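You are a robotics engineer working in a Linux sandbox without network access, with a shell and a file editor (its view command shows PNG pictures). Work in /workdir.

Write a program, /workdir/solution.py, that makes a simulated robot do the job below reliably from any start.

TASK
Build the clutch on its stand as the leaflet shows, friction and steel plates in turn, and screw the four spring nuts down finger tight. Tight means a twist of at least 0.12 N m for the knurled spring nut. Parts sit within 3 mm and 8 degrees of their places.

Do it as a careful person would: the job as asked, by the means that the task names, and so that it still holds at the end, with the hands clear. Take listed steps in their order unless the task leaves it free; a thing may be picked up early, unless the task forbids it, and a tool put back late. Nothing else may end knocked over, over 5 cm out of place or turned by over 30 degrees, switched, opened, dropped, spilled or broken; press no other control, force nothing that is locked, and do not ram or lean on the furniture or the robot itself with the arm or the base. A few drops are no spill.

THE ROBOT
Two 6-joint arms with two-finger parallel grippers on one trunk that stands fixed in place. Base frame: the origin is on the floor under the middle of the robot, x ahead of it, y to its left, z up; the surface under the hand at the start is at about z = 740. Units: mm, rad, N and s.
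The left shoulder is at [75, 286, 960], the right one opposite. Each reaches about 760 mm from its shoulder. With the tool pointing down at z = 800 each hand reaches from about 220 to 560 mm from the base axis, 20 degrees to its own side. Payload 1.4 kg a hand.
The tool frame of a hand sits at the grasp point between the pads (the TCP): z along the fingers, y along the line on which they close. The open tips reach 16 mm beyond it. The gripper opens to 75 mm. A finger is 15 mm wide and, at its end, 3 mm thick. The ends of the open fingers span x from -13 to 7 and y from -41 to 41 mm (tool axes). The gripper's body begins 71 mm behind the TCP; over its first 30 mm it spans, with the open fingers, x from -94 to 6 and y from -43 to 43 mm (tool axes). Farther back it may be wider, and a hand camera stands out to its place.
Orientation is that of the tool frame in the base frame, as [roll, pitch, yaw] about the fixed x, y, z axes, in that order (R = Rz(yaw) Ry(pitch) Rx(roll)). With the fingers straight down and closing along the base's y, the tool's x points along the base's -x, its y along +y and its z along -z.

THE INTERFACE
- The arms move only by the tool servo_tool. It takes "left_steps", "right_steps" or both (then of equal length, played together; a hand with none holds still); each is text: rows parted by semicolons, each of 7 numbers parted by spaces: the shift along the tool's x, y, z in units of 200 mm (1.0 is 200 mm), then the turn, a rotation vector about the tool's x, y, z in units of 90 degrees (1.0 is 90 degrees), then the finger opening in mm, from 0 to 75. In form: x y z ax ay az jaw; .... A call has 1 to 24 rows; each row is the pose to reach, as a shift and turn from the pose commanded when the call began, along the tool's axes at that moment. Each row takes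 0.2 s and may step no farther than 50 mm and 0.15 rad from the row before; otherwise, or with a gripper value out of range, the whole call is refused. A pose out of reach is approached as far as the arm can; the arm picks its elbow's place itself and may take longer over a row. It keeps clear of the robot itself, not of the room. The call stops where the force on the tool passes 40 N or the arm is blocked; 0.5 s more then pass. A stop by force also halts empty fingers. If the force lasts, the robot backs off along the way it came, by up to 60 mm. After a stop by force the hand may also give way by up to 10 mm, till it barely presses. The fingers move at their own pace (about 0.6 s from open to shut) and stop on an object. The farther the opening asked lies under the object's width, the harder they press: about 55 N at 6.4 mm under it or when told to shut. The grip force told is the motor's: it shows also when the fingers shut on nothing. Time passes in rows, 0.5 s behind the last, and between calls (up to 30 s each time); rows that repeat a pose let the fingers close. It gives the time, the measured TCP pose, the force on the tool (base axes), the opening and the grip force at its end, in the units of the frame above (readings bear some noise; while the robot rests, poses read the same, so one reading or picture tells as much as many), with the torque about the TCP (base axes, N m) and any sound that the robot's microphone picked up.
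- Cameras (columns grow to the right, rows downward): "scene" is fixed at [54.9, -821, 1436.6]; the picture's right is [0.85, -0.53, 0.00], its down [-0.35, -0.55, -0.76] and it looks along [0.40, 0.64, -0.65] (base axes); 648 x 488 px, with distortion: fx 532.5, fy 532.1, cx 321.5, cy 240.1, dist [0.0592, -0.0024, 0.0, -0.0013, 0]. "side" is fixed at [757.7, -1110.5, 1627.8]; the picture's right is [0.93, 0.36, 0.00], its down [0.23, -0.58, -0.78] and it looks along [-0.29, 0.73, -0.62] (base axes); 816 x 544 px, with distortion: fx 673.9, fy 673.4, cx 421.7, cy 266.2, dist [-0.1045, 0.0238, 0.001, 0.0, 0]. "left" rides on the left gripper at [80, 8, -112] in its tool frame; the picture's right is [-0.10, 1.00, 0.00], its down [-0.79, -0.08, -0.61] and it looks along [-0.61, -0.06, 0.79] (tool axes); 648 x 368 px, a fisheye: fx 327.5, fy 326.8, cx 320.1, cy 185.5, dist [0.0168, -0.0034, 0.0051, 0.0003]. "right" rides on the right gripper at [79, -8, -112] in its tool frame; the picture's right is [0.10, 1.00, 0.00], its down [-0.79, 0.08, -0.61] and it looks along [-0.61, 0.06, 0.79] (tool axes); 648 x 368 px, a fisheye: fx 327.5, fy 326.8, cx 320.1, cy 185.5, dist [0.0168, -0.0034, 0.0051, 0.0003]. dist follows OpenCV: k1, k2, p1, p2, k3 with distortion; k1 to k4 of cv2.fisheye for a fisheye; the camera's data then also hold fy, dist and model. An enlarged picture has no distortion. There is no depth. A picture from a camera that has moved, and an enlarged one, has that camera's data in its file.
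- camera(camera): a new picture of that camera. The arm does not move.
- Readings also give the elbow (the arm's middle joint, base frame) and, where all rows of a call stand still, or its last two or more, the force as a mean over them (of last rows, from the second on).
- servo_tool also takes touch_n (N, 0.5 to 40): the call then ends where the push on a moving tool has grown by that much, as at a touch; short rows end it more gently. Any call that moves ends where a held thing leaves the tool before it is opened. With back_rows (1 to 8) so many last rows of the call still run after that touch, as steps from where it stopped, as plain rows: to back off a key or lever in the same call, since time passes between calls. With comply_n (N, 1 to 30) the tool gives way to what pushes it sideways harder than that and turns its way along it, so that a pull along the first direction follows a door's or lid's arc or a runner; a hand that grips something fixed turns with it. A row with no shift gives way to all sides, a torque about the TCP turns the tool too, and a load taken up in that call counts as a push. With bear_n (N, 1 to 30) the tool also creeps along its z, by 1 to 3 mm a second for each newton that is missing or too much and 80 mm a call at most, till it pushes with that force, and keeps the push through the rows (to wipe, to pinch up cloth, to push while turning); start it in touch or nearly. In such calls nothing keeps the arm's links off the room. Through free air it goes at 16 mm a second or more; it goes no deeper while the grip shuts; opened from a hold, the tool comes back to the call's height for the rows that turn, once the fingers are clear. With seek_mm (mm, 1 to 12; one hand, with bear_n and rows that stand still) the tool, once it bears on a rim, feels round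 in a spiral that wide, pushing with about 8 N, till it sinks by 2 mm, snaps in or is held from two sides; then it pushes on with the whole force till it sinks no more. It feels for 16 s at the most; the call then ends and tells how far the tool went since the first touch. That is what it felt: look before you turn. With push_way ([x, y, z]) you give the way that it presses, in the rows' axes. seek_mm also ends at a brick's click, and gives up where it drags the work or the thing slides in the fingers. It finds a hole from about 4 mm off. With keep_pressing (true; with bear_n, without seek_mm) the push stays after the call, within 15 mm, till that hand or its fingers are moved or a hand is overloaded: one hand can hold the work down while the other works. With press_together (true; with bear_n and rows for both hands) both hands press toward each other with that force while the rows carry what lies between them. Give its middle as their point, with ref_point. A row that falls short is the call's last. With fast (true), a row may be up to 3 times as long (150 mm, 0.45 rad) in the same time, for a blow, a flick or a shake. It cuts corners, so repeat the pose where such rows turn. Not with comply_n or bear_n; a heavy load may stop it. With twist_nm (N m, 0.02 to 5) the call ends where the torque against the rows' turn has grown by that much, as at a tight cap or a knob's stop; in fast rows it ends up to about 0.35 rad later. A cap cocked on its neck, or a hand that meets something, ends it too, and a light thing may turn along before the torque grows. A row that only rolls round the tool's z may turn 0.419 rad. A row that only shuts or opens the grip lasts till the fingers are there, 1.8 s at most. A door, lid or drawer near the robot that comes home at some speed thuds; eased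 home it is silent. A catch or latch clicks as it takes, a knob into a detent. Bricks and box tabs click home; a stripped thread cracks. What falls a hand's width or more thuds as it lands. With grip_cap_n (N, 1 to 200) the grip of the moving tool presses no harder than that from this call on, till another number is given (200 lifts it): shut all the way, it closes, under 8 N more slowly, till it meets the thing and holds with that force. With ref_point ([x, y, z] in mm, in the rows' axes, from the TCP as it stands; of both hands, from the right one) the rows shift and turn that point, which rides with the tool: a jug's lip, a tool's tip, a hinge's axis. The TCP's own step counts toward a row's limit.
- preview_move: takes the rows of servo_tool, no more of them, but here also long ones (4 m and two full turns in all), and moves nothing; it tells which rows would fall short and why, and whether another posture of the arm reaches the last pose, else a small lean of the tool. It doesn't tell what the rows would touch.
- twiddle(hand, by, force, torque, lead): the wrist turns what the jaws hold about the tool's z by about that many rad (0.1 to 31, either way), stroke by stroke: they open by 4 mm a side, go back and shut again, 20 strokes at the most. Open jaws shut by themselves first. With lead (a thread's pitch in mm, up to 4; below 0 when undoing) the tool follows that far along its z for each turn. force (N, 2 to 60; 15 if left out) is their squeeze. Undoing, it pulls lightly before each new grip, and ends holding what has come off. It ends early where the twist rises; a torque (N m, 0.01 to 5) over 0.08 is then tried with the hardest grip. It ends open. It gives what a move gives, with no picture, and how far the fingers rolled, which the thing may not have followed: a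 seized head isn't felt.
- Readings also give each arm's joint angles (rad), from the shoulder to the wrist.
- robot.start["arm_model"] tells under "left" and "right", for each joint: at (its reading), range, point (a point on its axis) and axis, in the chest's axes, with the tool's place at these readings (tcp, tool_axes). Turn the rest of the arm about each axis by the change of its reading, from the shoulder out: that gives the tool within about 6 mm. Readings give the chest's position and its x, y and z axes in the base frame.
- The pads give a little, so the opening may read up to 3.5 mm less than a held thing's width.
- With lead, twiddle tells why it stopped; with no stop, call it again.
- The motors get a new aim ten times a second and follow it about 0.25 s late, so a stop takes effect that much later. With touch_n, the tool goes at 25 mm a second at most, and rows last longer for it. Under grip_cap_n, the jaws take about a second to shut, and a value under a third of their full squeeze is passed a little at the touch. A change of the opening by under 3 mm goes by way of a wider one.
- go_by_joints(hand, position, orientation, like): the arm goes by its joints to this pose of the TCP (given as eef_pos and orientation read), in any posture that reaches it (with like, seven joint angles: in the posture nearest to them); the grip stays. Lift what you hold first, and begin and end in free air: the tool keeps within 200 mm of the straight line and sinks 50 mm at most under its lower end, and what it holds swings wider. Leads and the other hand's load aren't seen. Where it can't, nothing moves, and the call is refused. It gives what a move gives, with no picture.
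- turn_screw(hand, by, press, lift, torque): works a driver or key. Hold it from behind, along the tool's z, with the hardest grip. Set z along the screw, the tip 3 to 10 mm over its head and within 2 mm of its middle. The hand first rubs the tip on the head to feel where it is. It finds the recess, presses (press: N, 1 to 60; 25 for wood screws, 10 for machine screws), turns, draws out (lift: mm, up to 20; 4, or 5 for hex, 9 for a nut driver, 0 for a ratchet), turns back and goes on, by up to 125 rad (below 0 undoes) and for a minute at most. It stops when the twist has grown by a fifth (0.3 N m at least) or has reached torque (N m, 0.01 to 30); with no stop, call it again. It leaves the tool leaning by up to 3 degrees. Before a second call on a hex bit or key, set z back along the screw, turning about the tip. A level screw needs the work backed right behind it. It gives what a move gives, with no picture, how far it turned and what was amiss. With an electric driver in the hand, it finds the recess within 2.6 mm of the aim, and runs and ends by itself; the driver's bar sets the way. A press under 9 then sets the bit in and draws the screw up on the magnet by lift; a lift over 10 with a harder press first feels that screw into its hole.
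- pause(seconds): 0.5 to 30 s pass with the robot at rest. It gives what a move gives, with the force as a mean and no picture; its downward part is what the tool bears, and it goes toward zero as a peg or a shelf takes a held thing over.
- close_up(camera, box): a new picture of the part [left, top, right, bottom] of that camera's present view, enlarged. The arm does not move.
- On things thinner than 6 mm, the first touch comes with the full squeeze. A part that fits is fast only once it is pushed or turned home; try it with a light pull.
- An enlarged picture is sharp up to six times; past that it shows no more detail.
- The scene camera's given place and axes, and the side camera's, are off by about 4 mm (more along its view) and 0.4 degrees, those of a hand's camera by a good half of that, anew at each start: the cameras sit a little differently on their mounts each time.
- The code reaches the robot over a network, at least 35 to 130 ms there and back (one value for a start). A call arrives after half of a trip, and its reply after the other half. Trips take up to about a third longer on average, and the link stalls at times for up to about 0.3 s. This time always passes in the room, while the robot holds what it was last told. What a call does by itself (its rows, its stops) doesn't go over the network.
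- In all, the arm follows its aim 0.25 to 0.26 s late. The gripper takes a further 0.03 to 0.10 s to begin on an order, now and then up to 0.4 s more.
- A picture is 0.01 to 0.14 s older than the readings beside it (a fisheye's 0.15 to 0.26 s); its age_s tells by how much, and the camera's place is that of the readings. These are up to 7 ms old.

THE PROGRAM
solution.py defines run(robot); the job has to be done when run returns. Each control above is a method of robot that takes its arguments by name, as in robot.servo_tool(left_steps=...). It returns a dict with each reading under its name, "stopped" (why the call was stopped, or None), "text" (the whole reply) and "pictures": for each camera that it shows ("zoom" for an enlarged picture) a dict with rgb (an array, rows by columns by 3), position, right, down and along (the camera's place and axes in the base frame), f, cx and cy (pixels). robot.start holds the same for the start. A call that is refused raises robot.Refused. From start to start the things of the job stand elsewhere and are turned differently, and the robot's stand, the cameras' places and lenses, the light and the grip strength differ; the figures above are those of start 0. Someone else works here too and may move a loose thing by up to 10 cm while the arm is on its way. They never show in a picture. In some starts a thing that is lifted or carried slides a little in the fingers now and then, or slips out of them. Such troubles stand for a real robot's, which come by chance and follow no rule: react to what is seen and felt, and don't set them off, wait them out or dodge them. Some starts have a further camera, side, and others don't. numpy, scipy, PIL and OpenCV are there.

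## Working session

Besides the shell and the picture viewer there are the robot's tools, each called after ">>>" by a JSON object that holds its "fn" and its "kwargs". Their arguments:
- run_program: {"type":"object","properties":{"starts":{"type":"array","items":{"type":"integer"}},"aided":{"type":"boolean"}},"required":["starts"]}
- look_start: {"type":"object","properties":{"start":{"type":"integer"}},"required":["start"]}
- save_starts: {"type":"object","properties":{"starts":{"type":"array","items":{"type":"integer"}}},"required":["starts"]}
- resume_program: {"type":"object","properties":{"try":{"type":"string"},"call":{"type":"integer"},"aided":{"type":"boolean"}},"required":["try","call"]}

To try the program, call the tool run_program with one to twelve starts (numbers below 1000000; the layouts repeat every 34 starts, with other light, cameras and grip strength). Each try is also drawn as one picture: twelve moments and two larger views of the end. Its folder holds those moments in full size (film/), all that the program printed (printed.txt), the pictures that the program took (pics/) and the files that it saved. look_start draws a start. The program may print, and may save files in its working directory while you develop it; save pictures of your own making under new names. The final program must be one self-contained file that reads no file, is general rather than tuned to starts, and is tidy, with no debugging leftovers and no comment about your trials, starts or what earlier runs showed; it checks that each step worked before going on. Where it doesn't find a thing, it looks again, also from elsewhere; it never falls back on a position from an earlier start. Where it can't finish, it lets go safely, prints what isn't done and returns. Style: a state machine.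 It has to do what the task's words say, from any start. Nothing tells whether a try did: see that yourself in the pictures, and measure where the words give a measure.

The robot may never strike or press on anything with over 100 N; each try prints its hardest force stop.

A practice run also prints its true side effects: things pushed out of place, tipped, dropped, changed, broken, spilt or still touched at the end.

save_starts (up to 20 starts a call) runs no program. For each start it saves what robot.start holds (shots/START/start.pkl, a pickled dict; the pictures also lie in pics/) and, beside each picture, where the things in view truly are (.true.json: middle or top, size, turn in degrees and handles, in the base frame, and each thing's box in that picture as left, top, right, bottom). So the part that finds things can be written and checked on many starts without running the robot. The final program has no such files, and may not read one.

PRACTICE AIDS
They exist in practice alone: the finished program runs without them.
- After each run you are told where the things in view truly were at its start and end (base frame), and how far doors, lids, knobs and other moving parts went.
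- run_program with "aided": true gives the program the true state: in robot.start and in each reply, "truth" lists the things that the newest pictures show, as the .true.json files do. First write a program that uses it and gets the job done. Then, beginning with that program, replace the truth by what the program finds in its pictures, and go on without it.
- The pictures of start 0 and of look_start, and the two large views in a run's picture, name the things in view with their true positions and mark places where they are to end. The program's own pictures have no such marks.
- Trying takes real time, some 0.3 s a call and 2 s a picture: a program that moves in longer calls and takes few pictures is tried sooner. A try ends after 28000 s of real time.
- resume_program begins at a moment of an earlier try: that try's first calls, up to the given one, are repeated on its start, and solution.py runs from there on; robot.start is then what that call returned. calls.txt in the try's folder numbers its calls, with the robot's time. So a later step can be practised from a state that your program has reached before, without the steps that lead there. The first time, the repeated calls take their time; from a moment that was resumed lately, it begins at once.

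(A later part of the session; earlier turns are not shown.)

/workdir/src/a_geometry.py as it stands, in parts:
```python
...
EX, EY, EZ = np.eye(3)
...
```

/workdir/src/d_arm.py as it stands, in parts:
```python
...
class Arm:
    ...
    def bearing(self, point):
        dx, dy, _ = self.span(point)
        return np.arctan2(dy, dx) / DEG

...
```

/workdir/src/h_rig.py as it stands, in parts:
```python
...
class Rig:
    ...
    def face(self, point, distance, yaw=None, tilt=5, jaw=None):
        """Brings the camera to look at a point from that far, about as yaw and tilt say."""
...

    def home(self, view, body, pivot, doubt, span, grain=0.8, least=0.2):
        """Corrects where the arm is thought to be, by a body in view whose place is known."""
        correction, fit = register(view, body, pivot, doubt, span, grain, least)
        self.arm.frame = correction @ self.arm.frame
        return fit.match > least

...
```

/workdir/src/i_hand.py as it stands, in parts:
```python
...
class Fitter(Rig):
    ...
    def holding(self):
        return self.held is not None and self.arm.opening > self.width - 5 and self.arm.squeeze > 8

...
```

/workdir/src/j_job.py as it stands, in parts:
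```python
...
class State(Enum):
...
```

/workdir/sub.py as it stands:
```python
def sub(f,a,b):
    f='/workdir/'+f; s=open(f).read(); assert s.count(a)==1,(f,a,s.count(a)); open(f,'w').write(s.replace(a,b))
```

```bash
cd /workdir; cat src/i_hand.py
```

```text
# ---------------------------------------------------------------------------
# Handiwork: taking a part, setting it down, bringing it into its place, and turning a nut.
# ---------------------------------------------------------------------------

class Fitter(Rig):
    LIGHT_GRIP = NUT.width - 2.5  # the pads slip on a nut that has come home
    CLEAR_OF_NUT = NUT.width + 9
    TWIST = 0.2                   # N m, well over what counts as tight

    def __init__(self, robot):
        super().__init__(robot)
        self.width = 0  # of the held part, between the pads

    def home_on_part(self, part, doubt, span):
        """Learns where the arm is from a part. Tells whether that is seen in its place, or else is hidden from here."""
        kind = part.kind
        view = self.arm.look(part.middle, kind.radius + span + 4)
        view.neighbours = self.room.fixture
        fit = locate(view, kind.detail, part.T, doubt, span, (0,) if kind.period else kind.turns, kind.grain)
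        if fit.match < 0.2 or fit.count < 40:
            return view.shows(part.skin + 2 * EZ).mean() < 0.5
        own_turn = 0 if kind.period else yaw_of(inv(part.T) @ fit.T)
        self.arm.frame = part.T @ spin(own_turn) @ inv(fit.T) @ self.arm.frame
        return True

    def take(self, part, grasp):
        """Closes in on the part by eye, grips it and lifts it."""
        arm, tool = self.arm, part.T @ grasp.local
        vantage = self.over(tool, 75 if part.kind.large else 45, grasp.opening, point=part.middle)
        self.go(vantage, grasp.opening)
        arm.settle(vantage, tries=1)
        if not self.home_on_part(part, part.doubt(10, 4, 1, 6), 15):
            raise Trouble("the %s is not where it was" % part.kind.name)
        tips = carry(tool, hand_points(0))[:, 2].min()
        hover = raised(tool, np.clip(part.skin[:, 2].max() + 4 - tips, 7, 14))
        for _ in range(3):
            arm.settle(hover, (1.5, 2), tries=2)
            if not self.home_on_part(part, part.doubt(3, 2, 1, 3), 5):
                raise Trouble("the %s has moved" % part.kind.name)
            if norm((arm.tool - hover)[:2, 3]) < 2.5:
                break
        arm.settle(arm.poised(tool, 4), (1.5, 1.5), tries=2)
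        if arm.sink(tool[2, 3]) > 6.5:
            raise Trouble("the fingers do not get down beside the %s" % part.kind.name)
        arm.grip(max(0, grasp.width - 10))
        if not grasp.width - 4.5 < arm.opening < grasp.width + 4:
            arm.grip(grasp.opening)
            raise Trouble("the fingers missed the %s" % part.kind.name)
        if not part.upright:
            part.T = turned(part.T, wrap(hand_yaw(tool) - part.heading, 90), part.middle)
        self.room.loose.remove(part)
        self.held, self.hold, self.width = part, inv(arm.tool) @ part.T, grasp.width
        lifted = self.over(tool, 45, needed=-5)
        arm.rush(arm.line(lifted, 2))
        arm.glide(lifted)
        arm.sag = (arm.angles_for([lifted])[0] - arm.links) * part.kind.large
        self.see_hold()

    def holding(self):
        return self.held is not None and self.arm.opening > self.width - 5 and self.arm.squeeze > 8

    def see_hold(self):
        """Measures how the part sits between the fingers."""
        arm, kind = self.arm, self.held.kind
        if not self.holding():
            raise Trouble("the %s has slipped out" % kind.name)
        self.held.T = arm.tool @ self.hold
        view, lean = arm.look(self.held.middle, kind.radius + 14), 1.5 if self.held.upright else 4
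        fit = locate(view, kind.detail, self.held.T, self.held.doubt(3, 3, lean, 4), 4, kind.turns, kind.grain)
        if fit.match < 0.3:
            swings = [arm.tool @ pose(R=rot(EY * a * DEG)) @ self.hold for a in range(-24, 25, 8)]
            slid = best_of(locate(view, kind.detail, T, self.held.doubt(8, 3, 5, 5), 12, kind.turns[::2], kind.grain)
                           for T in swings)
            fit = slid if slid.match > 1.25 * fit.match else fit
        if fit.match < 0.15:
            raise Trouble("the %s is not to be seen in the hand" % kind.name)
        self.held.T = steadied(view, kind, fit.T, self.held.T)
        self.hold = inv(arm.tool) @ self.held.T

    def has_slid(self, view):
        """Whether the picture shows the held part elsewhere than it was."""
        if not self.holding():
            return True
        body, T = self.held.kind.detail, self.arm.tool @ self.hold
        view.blockers = []
        stays = refine(view, body, T, T, [0.3] * 6, (2, 2))
        moves = locate(view, body, T, self.held.doubt(3, 1, 2, 2), 5, tries=2)
        return moves.match > 1.3 * stays.match and norm(np.subtract(*view.project([T[:3, 3], moves.T[:3, 3]]))) > 4

    def let_go(self, gap):
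        self.arm.grip(self.width + 2 * gap)
        self.held, self.arm.sag = None, np.zeros(6)

    def withdraw(self):
        """Raises the hand straight out from among the parts."""
        arm = self.arm
        lowest = carry(arm.tool, self.points())[:, 2].min()
        clear = self.room.top + 8 if norm(arm.tool[:2, 3]) < 110 else Room.CRUISE
        if lowest < clear:
            arm.glide(self.over(arm.tool, clear - lowest, needed=-20))

    def set_down(self, spot):
        """Lowers the held part onto the board at the tool pose spot, and leaves it there."""
        arm, part = self.arm, self.held
        above = self.over(spot, 30)
        self.go(above)
        arm.settle(above, tries=1)
        arm.settle(arm.poised(spot, 8), (3, 2), tries=2)
        arm.dip(6)
        while arm.tool[2, 3] > spot[2, 3] - 10 and arm.dip(3, False) > 1.2:
            pass
        arm.ease()
        part.T = arm.tool @ self.hold
        self.let_go(WIDE_GAP)
        if part.lean < 45:
            part.T = pose((*part.middle[:2], BOARD_TOP)) @ spin(yaw_of(part.T))
        self.room.loose.append(part)
        self.withdraw()

    def see_clutch(self, doubt=(1.5, 1.5, 1, 0.3, 0.3, 0.1), radius=70):
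        """A picture of the clutch, by which the arm learns where it is."""
        view = self.arm.look(EZ * min(self.room.top - 15, 45), radius)
        if self.held:
            view.blockers.append((self.held.kind.shape, self.arm.tool @ self.hold))
        body = self.room.assembly + [(part.kind.shape, part.T) for part in self.room.astray]
        for span in (2 * doubt[0], 30):
            if self.home(view, body, 25 * EZ, doubt, span, least=0.13):
                return view
        raise Trouble("the clutch is not to be seen")

    def see_site(self, mate=None):
        """A first picture of the clutch on arriving, which also tells how the parts that have play now sit."""
        view = self.see_clutch((5, 5, 4, 1, 1, 0.1), 85)
        self.see_play(view, [BASKET, FRICTION_PLATE], 1.2, range(-21, 22, 3))
        self.see_play(view, [HUB, STEEL_PLATE, PRESSURE_PLATE, BEARING, SPRING, NUT], 0.5, range(-6, 7, 3))
        if mate is BEARING:
            self.see_play(view, [BEARING], 1.8, [0])
        return view

    def see_play(self, view, kinds, play, turns):
        """Finds how the built parts of some kinds have turned as one, and shifted within their play."""
        group = [part for part in self.room.built if part.kind in kinds]
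        if not group:
            return
        others = [part for part in self.room.built + self.room.astray if part not in group]
        view.neighbours = alone(STAND) + [(part.kind.shape, part.T) for part in others]
        T = group[0].T
        shapes = [(part.kind.shape, inv(T) @ part.T) for part in group]
        starts = [fit.T for fit in scan(view, shapes, [T @ spin(turn) for turn in turns], 1, 0.8)[:2]] + [T]
        fit = best_of(refine(view, shapes, start, pose(T[2, 3] * EZ, start[:3, :3]), [0.5, 0.5, 0.1, 0.05, 0.05, 3],
                             (6, 4, 2.5, 2)) for start in starts)
        view.neighbours = []
        if fit.match > 0.18 and fit.count > 30:
            shift = pose((*fit.T[:2, 3].clip(-play, play), T[2, 3])) @ spin(yaw_of(fit.T)) @ inv(T)
            for part in group + [part for part in self.room.astray if part.kind in kinds]:
                part.T = shift @ part.T

    def held_at(self):
        """Where the held part is now, after a look at the clutch and at the part."""
        if self.has_slid(self.see_clutch()):
            self.see_hold()
        return self.arm.tool @ self.hold

    def line_up(self, goal, within, drop):
        """Hovers so that a dip of the shoulder, by about drop, will bring the held part to the pose goal."""
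        arm, aims, strayed = self.arm, [], False
        arm.settle(arm.poised(goal @ inv(self.hold), drop), (1, 1.5), tries=2)
        for attempt in range(14):
            hold, height = self.hold, self.held_at()[2, 3] - goal[2, 3]
            miss = norm((arm.tool_at(arm.nodded(arm.links, -max(height, 0) * bool(drop))) @ self.hold - goal)[:2, 3])
            if drop and height < -3 and miss < 2.5:
                return
            if miss < within * max(1, 0.5 + attempt / 8) and -3 < height < 3 + 2 * drop:
                return
            aims = aims[-2:] * (hold is self.hold) + [arm.nodded(arm.angles_for([goal @ inv(self.hold)])[0], drop)]
            target = arm.tool_at(np.mean(aims, axis=0))
            if strayed and miss > 2.5:
                arm.settle(raised(target, 10), (1.2, 2), tries=4)
            strayed = miss > 2.5 and not strayed
            arm.settle(target, tries=1, gain=0.35)
        raise Trouble("the %s does not come to rest over its place" % self.held.kind.name)

    def enter(self, step, seat, release, twist):
        """Brings the held part past the rim at its gate, down to the height release.

        Where it lands on the rim, it is tried a little to each side.
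        """
        arm, past = self.arm, max(step.gate - 3.5, release + 2.5)
        for aside in ((0, 0), (1.3, 0), (-1.3, 0), (0, 1.3), (0, -1.3), (2.4, 0), (-2.4, 0)):
            gate = pose(carry(spin(hand_yaw(arm.tool)), (*aside, step.gate - step.seat))) @ seat
            self.line_up(gate, step.within, 3.5)
            down = raised(gate, release - step.gate) @ inv(self.hold)
            arm.sink(down[2, 3] + max(step.gate - 2.5 - release, 0))
            if twist:
                arm.move(arm.arc(down, gate[:3, 3], -twist, 8)[1:])
            elif arm.tool[2, 3] > down[2, 3] + 1.5:
                arm.lower(down)
            arm.ease()
            height = self.held_at()[2, 3]
            if height < past:
                return
            arm.glide(raised(arm.tool, step.gate + 5 - height))
        raise Trouble("the %s does not go in" % step.kind.name)

    def straddle(self, nut, yaw, tilt):
        """Lowers the open fingers about a nut on its stud. Tells where the stud is."""
        arm = self.arm
        above = self.over(nut_pose(nut.middle, yaw, tilt), 30, self.CLEAR_OF_NUT)
        self.go(above, self.CLEAR_OF_NUT)
        arm.settle(above, tries=1)
        self.see_site()
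        tool = nut_pose(nut.middle, yaw, tilt)
        arm.settle(raised(tool, 16), (1.5, 2), tries=2)
        self.see_clutch()
        if norm(arm.settle(tool, (1.2, 1.5), tries=3)) > 5:
            raise Trouble("the fingers do not get down beside the nut")
        return nut.T[:3, 3]

    def stroke(self, start, post, angle, jaw, pace, **options):
        """Swings the open hand back to start, grips the nut and turns it clockwise. Tells why it stopped, if it did."""
        arm = self.arm
        behind = wrap(hand_yaw(start) - hand_yaw(arm.tool))
        back, forth = arm.arc(turned(start, -behind, post), post, behind, 17), arm.arc(start, post, -angle, pace)
        rest = (back[-1] + forth[0]) / 2
        arm.move([arm.aim] + back[1:] + [rest, rest], [self.CLEAR_OF_NUT] * (len(back) + 1) + [jaw], fast=True)
        if abs(arm.opening - NUT.width) > 3.5 and jaw < NUT.width - 5:
            raise Trouble("the fingers missed the nut")
        return arm.send(forth[1:] + forth[-1:], **options)
```

```bash
cd /workdir; cat src/j_job.py; cat build.py; cat exp/dev.py exp/log.py
```

```text
# ---------------------------------------------------------------------------
# The job, as a state machine. Each state's method returns the next state.
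# ---------------------------------------------------------------------------

class State(Enum):
    PREPARE = auto()  # learn how the cameras and arms sit, and where the stand is
    SURVEY = auto()   # look over the bench for the parts
    CHOOSE = auto()   # choose the next part, the arm and the grasp
    LOOK = auto()     # look closely at that part and what is about it
    PICK = auto()     # take it
    STAGE = auto()    # set it down where it can be taken better
    FIT = auto()      # put it in its place on the stand
    CHECK = auto()    # see whether it sits there
    SCREW = auto()    # turn a nut down till it is tight
    RECOVER = auto()  # get the hand free after a trouble
    FINISH = auto()   # let go, clear the hands away and report
    DONE = auto()


class Job(Fitter):
    PATIENCE = 14  # troubles borne in one step

    def __init__(self, robot):
        super().__init__(robot)
        self.plan = None
        self.placed = None  # the part that was let go on the stand, until it is seen to sit there
        self.tight = False  # whether that part is a nut whose twist has risen
        self.fresh = []     # the parts in the last close look
        self.hints = []     # places at which to look first for a lost part
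        self.misses = []    # the grasps that were tried in this step
        self.troubles = self.looks = self.surveys = 0

    @property
    def step(self):
        return STEPS[len(self.room.built)]

    def needed(self, kind):
        return sum(step.kind is kind for step in STEPS[len(self.room.built):])

    def known(self, kind):
        return [part for part in self.room.loose if part.kind is kind]

    def run(self, state=State.PREPARE):
        while state is not State.DONE:
            state = self.advance(state)

    def advance(self, state):
        try:
            state = getattr(self, state.name.lower())()
        except (Trouble, self.robot.Refused) as trouble:
            print("%s: %s" % (state.name.capitalize(), trouble))
            self.troubles += 1
            state = State.RECOVER
        return State.FINISH if self.troubles > self.PATIENCE and state is not State.DONE else state

    def prepare(self):
        if not self.sightings:
            for arm in self.arms:
                arm.find_fingers()
            self.use(self.arms[1 - self.troubles % 2])
            self.find_stand()
        self.room.leaflet = UNSEEN_LEAFLET
        for arm in sorted(self.arms, key=lambda arm: arm is not self.arm):
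            self.use(arm)
            self.calibrate()
        return State.SURVEY

    def glance(self, point, distance, yaw=None):
        """A wide picture of the bench about a point, or None if the arm can't get there."""
        try:
            self.face(point, distance, yaw, 0, 75)
        except Unreachable:
            return None
        view = self.arm.look()
        if self.home(view, self.room.fixture, point, [10, 10, 4, 1, 1, 1.5], 25, 1.5) and not self.surveys:
            self.sightings.append((self.arm, self.arm.links, inv(view.eye), point, 0.5))
        return view

    def notice(self, view):
        """Takes what a picture shows into the list of loose parts. Tells which parts are new in it."""
        room, found, kept = self.room, detect(view, self.room), []
        for part in room.loose:
            if plain(view, part) and not part.on_stand:
                part.match /= 2
        for part in distinct(found + room.loose):
            lacking = sum(other.kind is part.kind for other in kept) < self.needed(part.kind)
            if part.match > (0.2 if lacking else 0.5):
                kept.append(part)
        room.loose = kept
        return [part for part in found if part in kept]

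    def viewpoints(self):
        """Where to look, and with which arm: at the hints, then along the bench; more finely after the first time."""
        for point in self.hints:
            for yaw in (-35, 35):
                arm = min(self.arms, key=lambda arm: norm(arm.span(point)) - 100 * (arm is self.arm))
                yield arm, point, 330, arm.bearing(point) + yaw
        xs, ys, distance = ((-230, -90, 70), (80, 240, 400), 280) if self.surveys else ((-165, 30), (110, 330), 370)
        for arm in sorted(self.arms, key=lambda arm: arm is not self.arm):
            for k, y in enumerate(ys):
                for x in xs[::(-1) ** k]:
                    yield arm, np.array([x, y if arm is self.left else -y, BOARD_TOP]), distance, 0

    def survey(self):
        views = []
        for arm, point, distance, yaw in self.viewpoints():
            self.use(arm)
            view = self.glance(point, distance, yaw)
            if view and not self.surveys:
                views.append(view)
            elif view:
                self.fresh = self.notice(view) * (self.looks > 2)
                if all(len(self.known(step.kind)) >= self.needed(step.kind) for step in STEPS):
                    break
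        if views:
            self.adjust()
            self.room.leaflet = find_leaflet(views) or UNSEEN_LEAFLET
            for view in views:
                self.notice(view)
        self.hints, self.surveys = [], self.surveys + 1
        return State.CHOOSE

    def candidates(self):
        """Lists of the parts to take next, the most urgent first."""
        room, due = self.room, self.known(self.step.kind)
        if room.astray:
            yield room.astray
            return
        if self.step.kind is BASKET and self.troubles < 5:
            yield [part for part in room.loose if not part.kind.large and part.middle[0] > -20
                   and norm(part.middle) < 200 and hemmed_in(self.arms, room, part)]
        yield due
        yield [part for part in room.loose if part not in due and any(
            norm(part.middle - other.middle) < part.kind.radius + other.kind.radius + 45 for other in due)]

    def choose(self):
        if len(self.room.built) == len(STEPS):
            return State.FINISH
        for parts in self.candidates():
            plans = [make_plan(self.room, arm, self.builder, self.step, part, self.misses)
                     for part in parts for arm in self.arms]
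            plans = [plan for plan in plans if plan.grasp]
            if plans:
                break
        else:
            print("Choose: no %s is seen within reach" % self.step.kind.name)
            self.troubles += 3
            return State.SURVEY

        def ready(plan):
            return plan.part.on_stand or plan.part in self.fresh and plan.arm is self.arm

        self.plan = max(plans, key=lambda plan: plan.rating + 3 * self.looks * ready(plan) + 2 * (plan.arm is self.arm))
        return State.PICK if ready(self.plan) else State.LOOK

    def look(self):
        part, large = self.plan.part, self.plan.part.kind.large
        self.looks += 1
        self.troubles += self.looks > 4
        self.use(self.plan.arm)
        self.face(part.middle, 230 if large else 200, hand_yaw(part.T @ self.plan.grasp.local), 5, 75)
        view = self.arm.look(part.middle, 100 if large else 75)
        self.home(view, self.room.fixture, part.middle, [8, 8, 3, 0.5, 0.5, 1], 14, 1)
        self.room.loose.remove(part)
        self.fresh = self.notice(view)
        if any(other.kind is part.kind and norm(other.middle - part.middle) < 100 for other in self.fresh):
            return State.CHOOSE
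        self.hints = [part.middle]
        return State.SURVEY

    def pick(self):
        plan = self.plan
        self.looks, self.fresh = 0, []
        self.misses.append((plan.arm, plan.part.T @ plan.grasp.local))
        self.troubles += len(self.misses) > 4
        self.use(plan.arm)
        self.take(plan.part, plan.grasp)
        return State.FIT if plan.spot is None else State.STAGE

    def stage(self):
        arm, room = self.arm, self.room
        arm.frame = arm.calibrated
        self.held.T = arm.tool @ self.hold
        spots = free_spots(room, arm, self.builder, self.held)
        spot, _ = best_spot(room, arm, spots, self.held, self.hold, self.width)
        if spot is None:
            spot = any_spot(room, arm, spots, self.held, self.hold)
        self.set_down(spot)
        return State.CHOOSE

    def fit(self):
        arm, room, step, part = self.arm, self.room, self.step, self.held

        def tool(height):
            return raised(step.datum(room), height - step.seat) @ place @ inv(self.hold)

        arm.frame = arm.calibrated
        place, rating = best_place(room, arm, step, self.hold, self.width)
        if rating > 0:
            vantage = tool(room.top + APPROACH)
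            if step.kind in (BASKET, HUB, PRESSURE_PLATE):
                vantage = self.first_clear([vantage @ pose((0, y, z)) for z in (-6, -25, -45) for y in (115, -115, 90, -90)])
            self.go(vantage)
            arm.settle(vantage, tries=1)
            self.see_hold()
            self.see_site(step.mate)
            place, rating = best_place(room, arm, step, self.hold, self.width, place)
        if rating <= 0:
            return State.STAGE
        twist = 0
        if step.kind is NUT:
            post = (step.datum(room) @ place)[:3, 3]
            first, last = sweep(room, arm, post, hand_tilt(tool(0)))
            first = min(first, max(arm.bearing(post) + 30, last + 70))
            place, twist = place @ spin(first - hand_yaw(tool(0))), min(first - last, 70)
        above = tool(room.top + APPROACH)
        if norm(step_to(arm.tool, above) * [1, 1, 1, 100, 100, 100]) > 15:
            arm.rush(arm.line(raised(above, 3), 3))
            arm.settle(above, tries=1)
        if step.kind.large:
            arm.settle(tool(room.top + 8), (1.5, 2.5), tries=3)

        heights = np.arange(step.release[0], step.release[1] + 0.1, 0.5)
        clear = room.space([tool(height) for height in heights], hand_points(self.width + 2 * LET_GO)) > 1.2
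        release, seat = heights[clear.argmax() if clear.any() else -1], step.datum(room) @ place
        if step.gate is None:
            self.line_up(raised(seat, release + 1 - step.seat), step.within, 0)
        else:
            self.enter(step, seat, release, twist)
        self.let_go(LET_GO)
        part.T, self.placed, self.tight = seat, part, False
        room.loose.append(part)
        self.withdraw()
        return State.CHECK

    def check(self):
        room, step, part = self.room, self.step, self.placed
        least, fits = 0.18 if step.kind.large else 0.25, []
        for turn in (0, 45, -45):
            self.face(part.middle, 200 if step.kind.large else 160, self.arm.bearing(part.middle) + turn,
                      10 if step.kind.large else 25, 75)
            view = self.see_site()
            view.neighbours, seat = room.assembly, raised(part.T, step.seat - part.T[2, 3])
            fits.append(find_placed(view, step, seat))
            if fits[-1].match > least and sits(step, seat, fits[-1].T, step.kind is NUT and not self.tight):
                break
        else:
            self.placed, fit = None, best_of(fits)
            part.T, part.match = fit.T, 1
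            if fit.match > least:
                raise Trouble("the %s is not seated" % step.kind.name)
            room.loose.remove(part)
            self.hints = [seat[:3, 3]]
            raise Trouble("the %s is not to be seen in its place" % step.kind.name)
        if step.kind is NUT and not self.tight:
            part.T = raised(seat, fits[-1].T[2, 3] - step.seat)
            return State.SCREW
        part.T = pose((*fits[-1].T[:2, 3], step.seat)) @ spin(yaw_of(fits[-1].T)) if step.kind in (BASKET, HUB) else seat
        room.loose.remove(part)
        room.built.append(part)
        self.placed, self.misses, self.troubles = None, [], 0
        return State.CHOOSE

    def screw(self):
        nut = self.placed
        ways = [(arm, tilt, *sweep(self.room, arm, nut.middle, tilt)) for arm in self.arms for tilt in range(0, 41, 10)]
        arm, tilt, first, last = max(ways, key=lambda way: way[2] - way[3] - way[1] / 2 + 20 * (way[0] is self.arm))
        angle = first - last
        if angle < 15:
            raise Trouble("the hand has no room to turn the nut")
        self.use(arm)
        arm.frame = arm.calibrated
        post = self.straddle(nut, (first + last) / 2, tilt)
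        start = nut_pose(post, first, tilt)
        for _ in range(int(360 * (nut.T[2, 3] - self.step.seat) / PITCH / angle)):
            if self.stroke(start, post, angle, self.LIGHT_GRIP, 17, fast=True):
                raise Trouble("the hand met something while it turned the nut")
        for _ in range(int(1000 / angle)):
            if self.stroke(start, post, min(angle, 90), 0, 4, twist_nm=self.TWIST):
                self.tight = True
                break
        arm.grip(self.CLEAR_OF_NUT)
        nut.T = raised(nut.T, self.step.seat - nut.T[2, 3])
        self.withdraw()
        self.troubles += not self.tight
        return State.CHECK

    def recover(self):
        self.fresh = []
        if self.held:
            self.arm.grip(self.arm.jaw)
            if not self.holding():
                self.hints = [np.r_[self.arm.tool[:2, 3], BOARD_TOP]]
                self.let_go(WIDE_GAP)
        elif self.placed and self.placed.kind is NUT:
            self.arm.grip(self.CLEAR_OF_NUT)
        self.withdraw()
        if self.held:
            return State.STAGE
        if self.placed:
            return State.CHECK
        if any(self.sighted(arm) < 2 for arm in self.arms):
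            return State.PREPARE
        return State.SURVEY if self.hints or not self.surveys else State.CHOOSE

    def finish(self):
        for action in [self.stage] * self.holding() + [self.withdraw, self.park]:
            try:
                action()
            except (Trouble, self.robot.Refused) as trouble:
                print("Finish: %s" % trouble)
        left = [step.kind.name for step in STEPS[len(self.room.built):]]
        print("Not fitted: %s." % ", ".join(left) if left else "The clutch is built and its four nuts are tight.")
        return State.DONE


def run(robot):
    Job(robot).run()
import sys,glob
s=''.join(open(f).read() for f in sorted(glob.glob('/workdir/src/[a-z]_*.py')))
for f in sys.argv[1:]: s+=open(f).read()
open('/workdir/solution.py','w').write(s)


import pickle,os,base64,zlib,io,time
np.set_printoptions(precision=1,suppress=True,linewidth=220)
class Rec:
    """logs calls; n counts them as calls.txt does"""
    def __init__(s,r,n=0): s.r=r; s.start=r.start; s.Refused=r.Refused; s.n=n; s.t=0; s.truth=r.start.get('truth'); s.log=[]
    def __getattr__(s,name):
        if name.startswith('__'): raise AttributeError
        def call(**kw):
            r=getattr(s.r,name)(**kw); s.n+=1; s.t=r.get('t',s.t); s.last=r
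            if r.get('pictures') and r.get('truth'): s.truth=r['truth']
            if r.get('stopped'): print('  [%d] stopped:'%s.n,r['stopped'])
            return r
        return call
def dump(job,name):
    rob=job.robot
    class P(pickle.Pickler):
        def persistent_id(s,o):
            if o is rob: return 'robot'
            if isinstance(o,(Kind,Shape)): return [k for k,v in globals().items() if v is o][0]
            if isinstance(o,type) and o.__name__ in globals() and o.__module__==Kind.__module__: return o.__name__
    b=io.BytesIO(); P(b,2).dump(job); open(name,'wb').write(b.getvalue())
def load(data,robot):
    class U(pickle.Unpickler):
        def persistent_load(s,k): return robot if k=='robot' else globals()[k]
    return U(io.BytesIO(data)).load()
def overlay(view,items,name):
    im=np.clip(view.rgb*1.2,0,255).astype(np.uint8)
    for body,T in items:
        P,px,n=view.outline(body,T)
        if not len(P): continue
        off,st=view.nearest_edges(px,n,2)
        for u,o,s in zip(px,off,st):
            x,y=np.round(u).astype(int); im[y:y+2,x:x+2]=(0,255,0) if s>0 and abs(o)<1.0 else (255,0,255)
    cv2.imwrite(name+'.jpg',im[...,::-1])
def show(T): return step_to(np.eye(4),T)/[1,1,1,DEG,DEG,DEG]


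# ----- development only: logging, snapshots, resuming -----
import json,glob
NAMES={'bronze bush':BUSH,'clutch basket':BASKET,'thrust washer':WASHER,'clutch hub':HUB,'friction plate':FRICTION_PLATE,'steel plate':STEEL_PLATE,'pressure plate':PRESSURE_PLATE,'release bearing':BEARING,'clutch spring':SPRING,'lifter pin':PIN,'knurled spring nut':NUT}
import builtins
def print(*a,**k):
    with open('log.txt','a') as f: builtins.print(*a,file=f)
    if isinstance(a[0],str) and a[0].startswith(('END','Not fitted','The clutch')): builtins.print(*a)
class G: job=None; t0=time.time(); S=None; last=99; stop=None
def caller(skip=('home','see_clutch','held_at','w')):
    import sys
    f=sys._getframe(2); out=[]
    while f and len(out)<2:
        if f.f_code.co_name not in skip and not f.f_code.co_name.startswith('<'): out.append(f.f_code.co_name)
        f=f.f_back
    return '<'.join(out)
def true_of(kind,near,r=60):
    T=G.job.robot.truth
    if not T: return ''
    for t in T:
        if G.S is None and t['name']=='thrust washer': G.S=np.array([t['centre'][0]+187,t['centre'][1]-112,766.]); G.job.S=G.S
    if G.S is None: return ''
    c=[(np.array(t['centre'])-G.S,t) for t in T if NAMES.get(t['name']) is kind]
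    c=sorted([x for x in c if norm(x[0]-near)<r],key=lambda x:norm(x[0]-near))[:1]
    return ' '.join('TRUE %s y%.0f t%.0f'%(p-EZ*kind.height/2,t['yaw'],t['tilt']) for p,t in c)
_look=Arm.look
def w(self,*a):
    v=_look(self,*a); j=G.job
    if j is not None:
        v.n=j.robot.n; p=j.robot.last['pictures']['zoom']
        cv2.imwrite('L%04d.jpg'%v.n,p['rgb'][...,::-1],[cv2.IMWRITE_JPEG_QUALITY,96,cv2.IMWRITE_JPEG_SAMPLING_FACTOR,cv2.IMWRITE_JPEG_SAMPLING_FACTOR_444])
        pickle.dump(dict(f=v.f,cx=v.centre[0],cy=v.centre[1],eye=v.eye,tool=self.tool,frame=self.frame,opening=self.opening,who=caller(),side=self.side,
            held=j.held and (j.held.kind.name,j.hold),built=[(q.kind.name,q.T) for q in j.room.built],loose=[(q.kind.name,q.T,q.match) for q in j.room.loose],leaflet=j.room.leaflet,truth=j.robot.truth,args=a),open('L%04d.pk'%v.n,'wb'))
    return v
Arm.look=w
_register=register
def w(view,*a,**k):
    C,f=_register(view,*a,**k); j=G.job; s=''
    if j.held: T=C@j.arm.tool@j.hold; s='held %s %s'%(T[:3,3],true_of(j.held.kind,T[:3,3]))
    print('   L%d %s m=%.2f n=%d'%(view.n,caller(),f.match,f.count),step_to(pose(a[1]),f.T)/[1,1,1,DEG,DEG,DEG],s); return C,f
register=w
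def wrapm(cls,name,after):
    old=getattr(cls,name)
    def w(self,*a,**k):
        before=dict(hold=getattr(self,'hold',None),T=[p.T for p in G.job.room.built]); r=old(self,*a,**k); after(self,r,before,*a,**k); return r
    setattr(cls,name,w)
def pp(p): return '%s%s t%.0f y%.0f m%.2f'%(p.kind.name.replace(' ','_'),p.middle.round(),tilt_of(p.T),yaw_of(p.T) if p.upright else p.heading,p.match)
wrapm(Fitter,'see_hold',lambda s,r,b:print('   L%d hold'%s.robot.n,step_to(s.arm.tool@b['hold'],s.held.T)/[1,1,1,DEG,DEG,DEG],'tilt %.1f open %.1f sq %.0f'%(tilt_of(s.held.T),s.arm.opening,s.arm.squeeze),true_of(s.held.kind,s.held.T[:3,3])))
wrapm(Fitter,'see_site',lambda s,r,b,*a:s.room.fitted(BASKET) and print('   mate',*['%s %s %s'%(m.name[:6],show(p.T)[[0,1,5]],true_of(m,EZ*30)[5:]) for m in (BASKET,HUB,BEARING) for p in s.room.fitted(m)]))
_locate=locate
def w(view,*a,**k):
    f=_locate(view,*a,**k)
    if caller().startswith('home_on_part'): print('   L%d part m=%.2f n=%d'%(view.n,f.match,f.count),step_to(a[1],f.T)[:3])
    return f
locate=w
wrapm(Fitter,'has_slid',lambda s,r,b,v:r and print('   SLID'))
wrapm(Fitter,'line_up',lambda s,r,b,goal,*a:print('   lined up',goal[:3,3],step_to(goal,s.arm.tool@s.hold)/[1,1,1,DEG,DEG,DEG]))
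wrapm(Arm,'lower',lambda s,r,b,T:print('   lower left',(s.tool-T)[:3,3],s.force))
wrapm(Arm,'sink',lambda s,r,b,h:print('   sink left %.1f'%r,s.force))
wrapm(Fitter,'stroke',lambda s,r,b,start,post,angle,jaw,*a,**k:print('   stroke jaw %.0f'%jaw,r,'yaw %.0f of %.0f..%.0f'%(hand_yaw(s.arm.tool),hand_yaw(start),hand_yaw(start)-angle),(s.arm.tool-nut_pose(post,hand_yaw(s.arm.tool),hand_tilt(start)))[:3,3],'open %.1f sq %.0f tz %.2f'%(s.arm.opening,s.arm.squeeze,s.arm.torque[2]),s.arm.force,[l for l in s.robot.last['text'].split('\n') if 'sound' in l] or ''))
wrapm(Job,'notice',lambda s,r,b,v:print('   L%d found'%v.n,'; '.join(pp(p) for p in r)))
_let_go=Fitter.let_go
def w(s,gap):
    T=s.arm.tool@s.hold; print('   let go at',T[:3,3],'tilt %.0f'%tilt_of(T),s.arm.force); _let_go(s,gap)
Fitter.let_go=w
_find_placed=find_placed
def w(view,step,seat):
    f=_find_placed(view,step,seat); print('   L%d placed m=%.2f n=%d'%(view.n,f.match,f.count),step_to(seat,f.T)/[1,1,1,DEG,DEG,DEG],true_of(step.kind,f.T[:3,3]+EZ*step.kind.height/2,30)); return f
find_placed=w
def drive(j,state):
    G.job=j; G.S=getattr(j,'S',None)
    while state is not State.DONE:
        j.n=j.robot.n; j.state=state.name; dump(j,'s%04d_%s.pkl'%(j.n,state.name))
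        if len(j.room.built)>=G.last or G.stop and G.stop(j,state): print('STOP'); break
        extra=''
        if state in(State.LOOK,State.PICK):
            p=j.plan; T=p.part.T@p.grasp.local; extra='%s %s r%.0f yaw %.0f tilt %.0f w%.0f%s %s'%(p.arm.side,pp(p.part),p.rating,hand_yaw(T),hand_tilt(T),p.grasp.width,' stage' if p.spot is not None else '',true_of(p.part.kind,p.part.middle,25))
        print('[%d] t%.0f w%.0f #%d %s'%(j.n,j.robot.t,time.time()-G.t0,len(j.room.built),state.name),extra,flush=True)
        was=state; state=j.advance(state)
        if was is State.SURVEY: print('   known','; '.join(pp(p) for p in j.room.loose),'leaflet',show(j.room.leaflet[0])[[0,1,5]],round(j.room.leaflet[1]))
        if was is State.PREPARE: print('   calib',show(inv(j.room.trunk)),len(j.sightings),[a.offsets/DEG for a in j.arms])
    print('END built %d calls %d t %.0f wall %.0f cpu %.0f'%(len(j.room.built),j.robot.n,j.robot.t,time.time()-G.t0,time.process_time()))
def resume(robot,run,call):
    path=sorted(glob.glob('/workdir/runs/%03d_*/s%04d_*.pkl'%(run,call)),key=os.path.getmtime)[0] if isinstance(run,int) else sorted(glob.glob('/workdir/runs/%s/s%04d_*.pkl'%(run,call)),key=os.path.getmtime)[0]
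    robot=Rec(robot,call); j=load(open(path,'rb').read(),robot); G.job=j; G.S=getattr(j,'S',None); return j,State[j.state]
def run(robot):
    robot=Rec(robot); G.t0=time.time(); drive(Job(robot),State.PREPARE)
```

View /workdir/runs/038_start5/film.png

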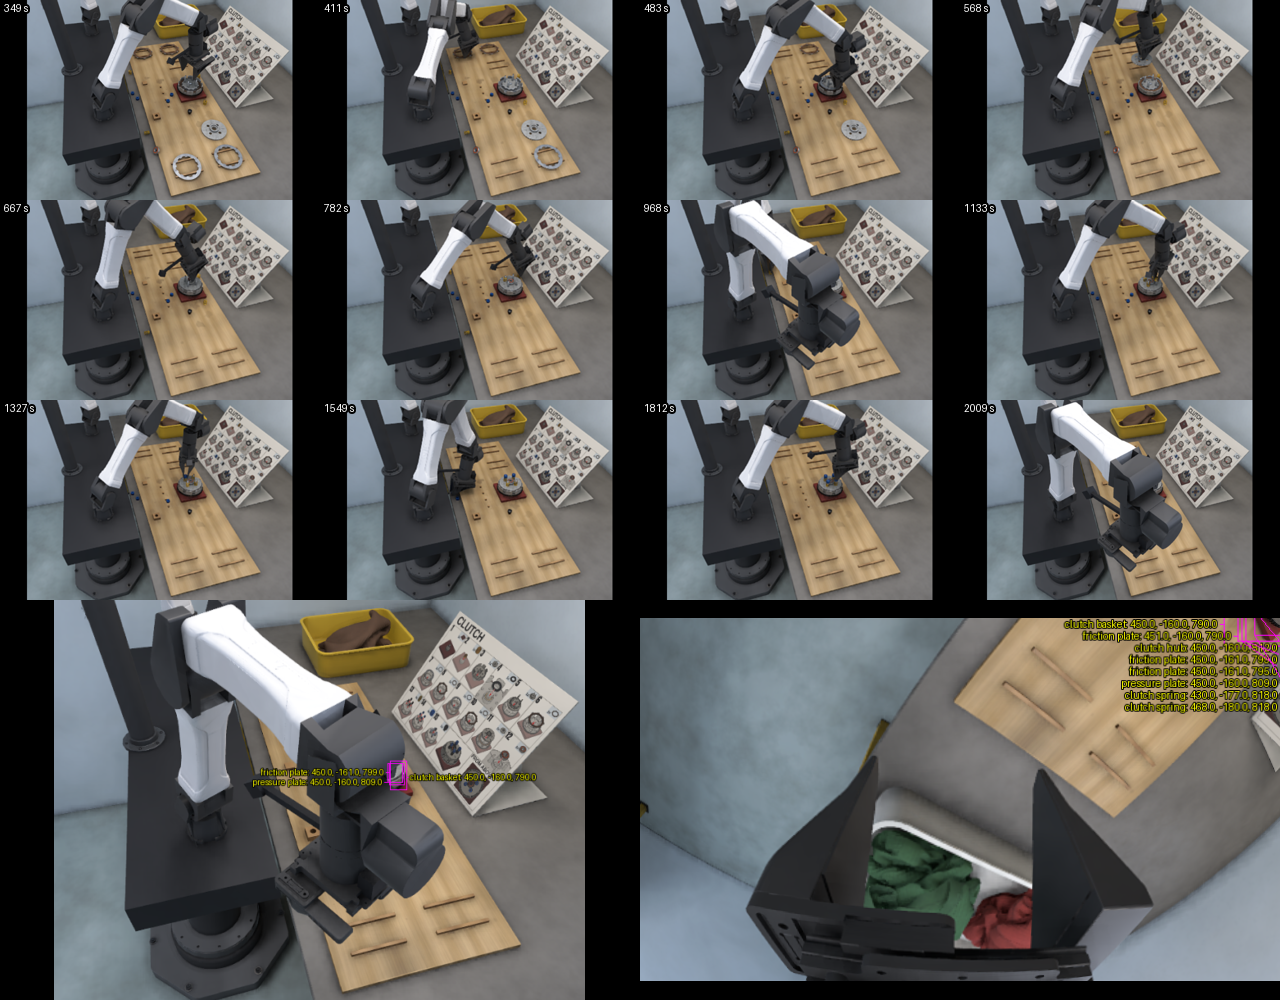

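```bash
cd /workdir; grep -n "stroke jaw 0" runs/038_start5/log.txt | cut -c1-330; ls runs/038_start5 | grep -v '^[Ls][0-9]'; cat runs/038_start5/printed.txt; grep -n -i "sound\|crack" runs/038_start5/calls.txt | head; sed -n '733,736p' runs/038_start5/calls.txt | cut -c1-300
```

```text
101:   stroke jaw 0 stopped in row 10 (right hand): the torque grew by the amount asked; the commanded pose is now the measured one yaw 66 of 98..8 [ 2.2  1.2 -0.8] open 14.7 sq 58 tz -0.04 [0.1 0.7 1.6] 
154:   stroke jaw 0 stopped in row 5 (right hand): the torque grew by the amount asked; the commanded pose is now the measured one yaw 82 of 95..5 [ 0.2  0.3 -2.4] open 14.6 sq 58 tz -0.06 [0.9 1.1 1.9] 
206:   stroke jaw 0 stopped in row 7 (right hand): the torque grew by the amount asked; the commanded pose is now the measured one yaw 74 of 93..3 [ 0.3  0.9 -2.5] open 14.8 sq 58 tz -0.05 [0.9 1.3 2.2] 
271:   stroke jaw 0 None yaw 1 of 91..1 [-1.6  0.6 -3.5] open 14.5 sq 58 tz 0.04 [ 1.   0.8 -0.2] 
272:   stroke jaw 0 None yaw 2 of 91..1 [-0.2  0.5 -3.2] open 14.5 sq 58 tz 0.08 [3.2 0.  0.6] 
274:   stroke jaw 0 stopped in row 6 (right hand): the torque grew by the amount asked; the commanded pose is now the measured one yaw 74 of 91..1 [-0.1  1.2 -4. ] open 14.5 sq 58 tz -0.01 [-1.   1.8 -0.3] 
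calls.txt
film
film.png
log.txt
pics
printed.txt
solution.py
The clutch is built and its four nuts are tight.
END built 20 calls 1057 t 2008 wall 2124 cpu 101
733 1326.6 s servo_tool
734 1327.8 s servo_tool
735 1330.2 s servo_tool
736 1332.4 s servo_tool
```

```bash
cd /workdir; cat > /tmp/e.py <<'EOF'
from sub import sub
sub('src/j_job.py','''        for action in [self.stage] * self.holding() + [self.withdraw, self.park]:''','''        for action in [self.stage] * self.holding() + [self.withdraw, self.stand_back]:''')
sub('src/h_rig.py','''    def home(self, view,''','''    def stand_back(self):
        self.face(40 * EZ, 340, jaw=75)

    def home(self, view,''')
sub('src/j_job.py','''            first = min(first, max(arm.bearing(post) + 30, last + 70))
''','''            if first == last:
                return State.STAGE
            first = min(first, max(arm.bearing(post) + 30, last + 70))
''')
EOF
PYTHONPATH=. python3 /tmp/e.py; python3 build.py exp/dev.py exp/log.py; python3 -c "import solution"; cat exp/p1.py | head -50
```

```text
exec(open('/workdir/exp/kd.py').read())
class Rob:
    def __init__(s,st): s.start=st
def setup(n):
    st=pickle.load(open(f'/workdir/shots/{n}/start.pkl','rb')); T={}
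    for f in glob.glob(f'/workdir/shots/{n}/pics/*.true.json'):
        j=json.load(open(f)); j=j if isinstance(j,list) else j['things']
        for t in j: T[(t['name'],tuple(t['centre']))]=t
    T=list(T.values()); w=[t for t in T if t['name']=='thrust washer'][0]['centre']; S=np.array([w[0]+187,w[1]-112,766.])
    arms=[Arm(Rob(st),s) for s in ('right','left')]
    for a in arms: a.frame=pose(-S)
    room=Room(); room.trunk=pose(-S); room.leaflet=pose([max([150]+[t['centre'][0]-S[0]+40 for t in T]),0,-26]),230
    for t in T:
        k=NAMES[t['name']]
        if 15<t['tilt']%90<60 and t['tilt']<70 or 110<t['tilt']<170:
            c=np.array(t['centre'])-S; t['tilt']=min(t['tilt'],180-t['tilt']); t['yaw']=180 if c[0]<-215 else 0 if c[0]>85 else 90*np.sign(c[1])
        room.loose.append(Part(k,pose(np.array(t['centre'])-S)@spin(t['yaw'])@pose(R=rot(EY*t['tilt']*DEG))@pose(-EZ*k.height/2),.6))
    return S,arms,room
if __name__=='__main__':
  for n in map(int,sys.argv[1:]):
    S,arms,room=setup(n); builder=min(arms,key=lambda a:norm(a.span(np.zeros(3)))); out=[]; t0=time.time()
    for p in [p for p in room.loose if not p.kind.large and p.kind is not BUSH and norm(p.middle)<200 and hemmed_in(arms,room,p)]:
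        b=max([make_plan(room,a,builder,STEPS[0],p,[]) for a in arms],key=lambda p:p.rating)
        if b.grasp is None: out.append('**early NOPLAN %s %s**'%(p.kind.name,p.middle.round())); continue
        T=b.spot@inv(b.grasp.local); m=Part(p.kind,T).middle; tool=p.T@b.grasp.local
        out.append('{%s %s %s t%.0f %.0f>%.0f @%.0f,%.0f res%.0f r%.0f}'%(p.kind.name,p.middle.round(),b.arm.side[0],tilt_of(p.T),hand_tilt(tool),hand_tilt(b.spot),m[0],m[1],tilt_of(T),b.rating))
        p.T=pose([*m[:2],-16]) if abs(tilt_of(T)-90)>50 else T
    for step in STEPS:
        if step.kind is NUT: room.loose.append(Part(NUT,pose([-90,100,-16])))
        for move in range(4):
            P=[make_plan(room,a,builder,step,p,[]) for p in room.loose if p.kind is step.kind for a in arms]
            if not P: out.append('(%s?)'%step.kind.name); break
            b=max(P,key=lambda p:p.rating)
            if b.grasp is None: out.append('**%s NOPLAN %s t%.0f**'%(step.kind.name,b.part.middle.round(),tilt_of(b.part.T))); room.loose.remove(b.part); break
            room.loose.remove(b.part); tool=b.part.T@b.grasp.local
            if b.spot is None:
                out.append('%s%s%.0f/%.0f'%(step.kind.name.split()[-1][:2] if not step.kind.large else step.kind.name[:2],b.arm.side[0].upper(),hand_tilt(tool),b.rating)); break
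            T=b.spot@inv(b.grasp.local); m=Part(step.kind,T).middle; lean=tilt_of(T) if step.kind is PIN else min(tilt_of(T),180-tilt_of(T))
            out.append('[%s %s t%.0f %.0f>%.0f @%.0f,%.0f res%.0f r%.0f]'%(step.kind.name,b.arm.side[0],tilt_of(b.part.T),hand_tilt(tool),hand_tilt(b.spot),m[0],m[1],lean,b.rating))
            if lean<40: T=pose([*m[:2],-16+6.5*(step.kind in PLATES)])@spin(yaw_of(T))
            else: T=pose([*m[:2],-16+step.kind.radius-(step.kind is PIN)])@spin(np.arctan2(T[1,2],T[0,2])/DEG)@pose(R=rot(EY*(76 if step.kind is PIN else 90)*DEG))@pose(-EZ*step.kind.height/2)
            room.loose.append(Part(step.kind,T))
        room.built.append(Part(step.kind,step.datum(room)@step.places(room)[0]))
    print(n,S[:2],builder.side,' '.join(out),'%.0fs'%(time.time()-t0),flush=True)
```

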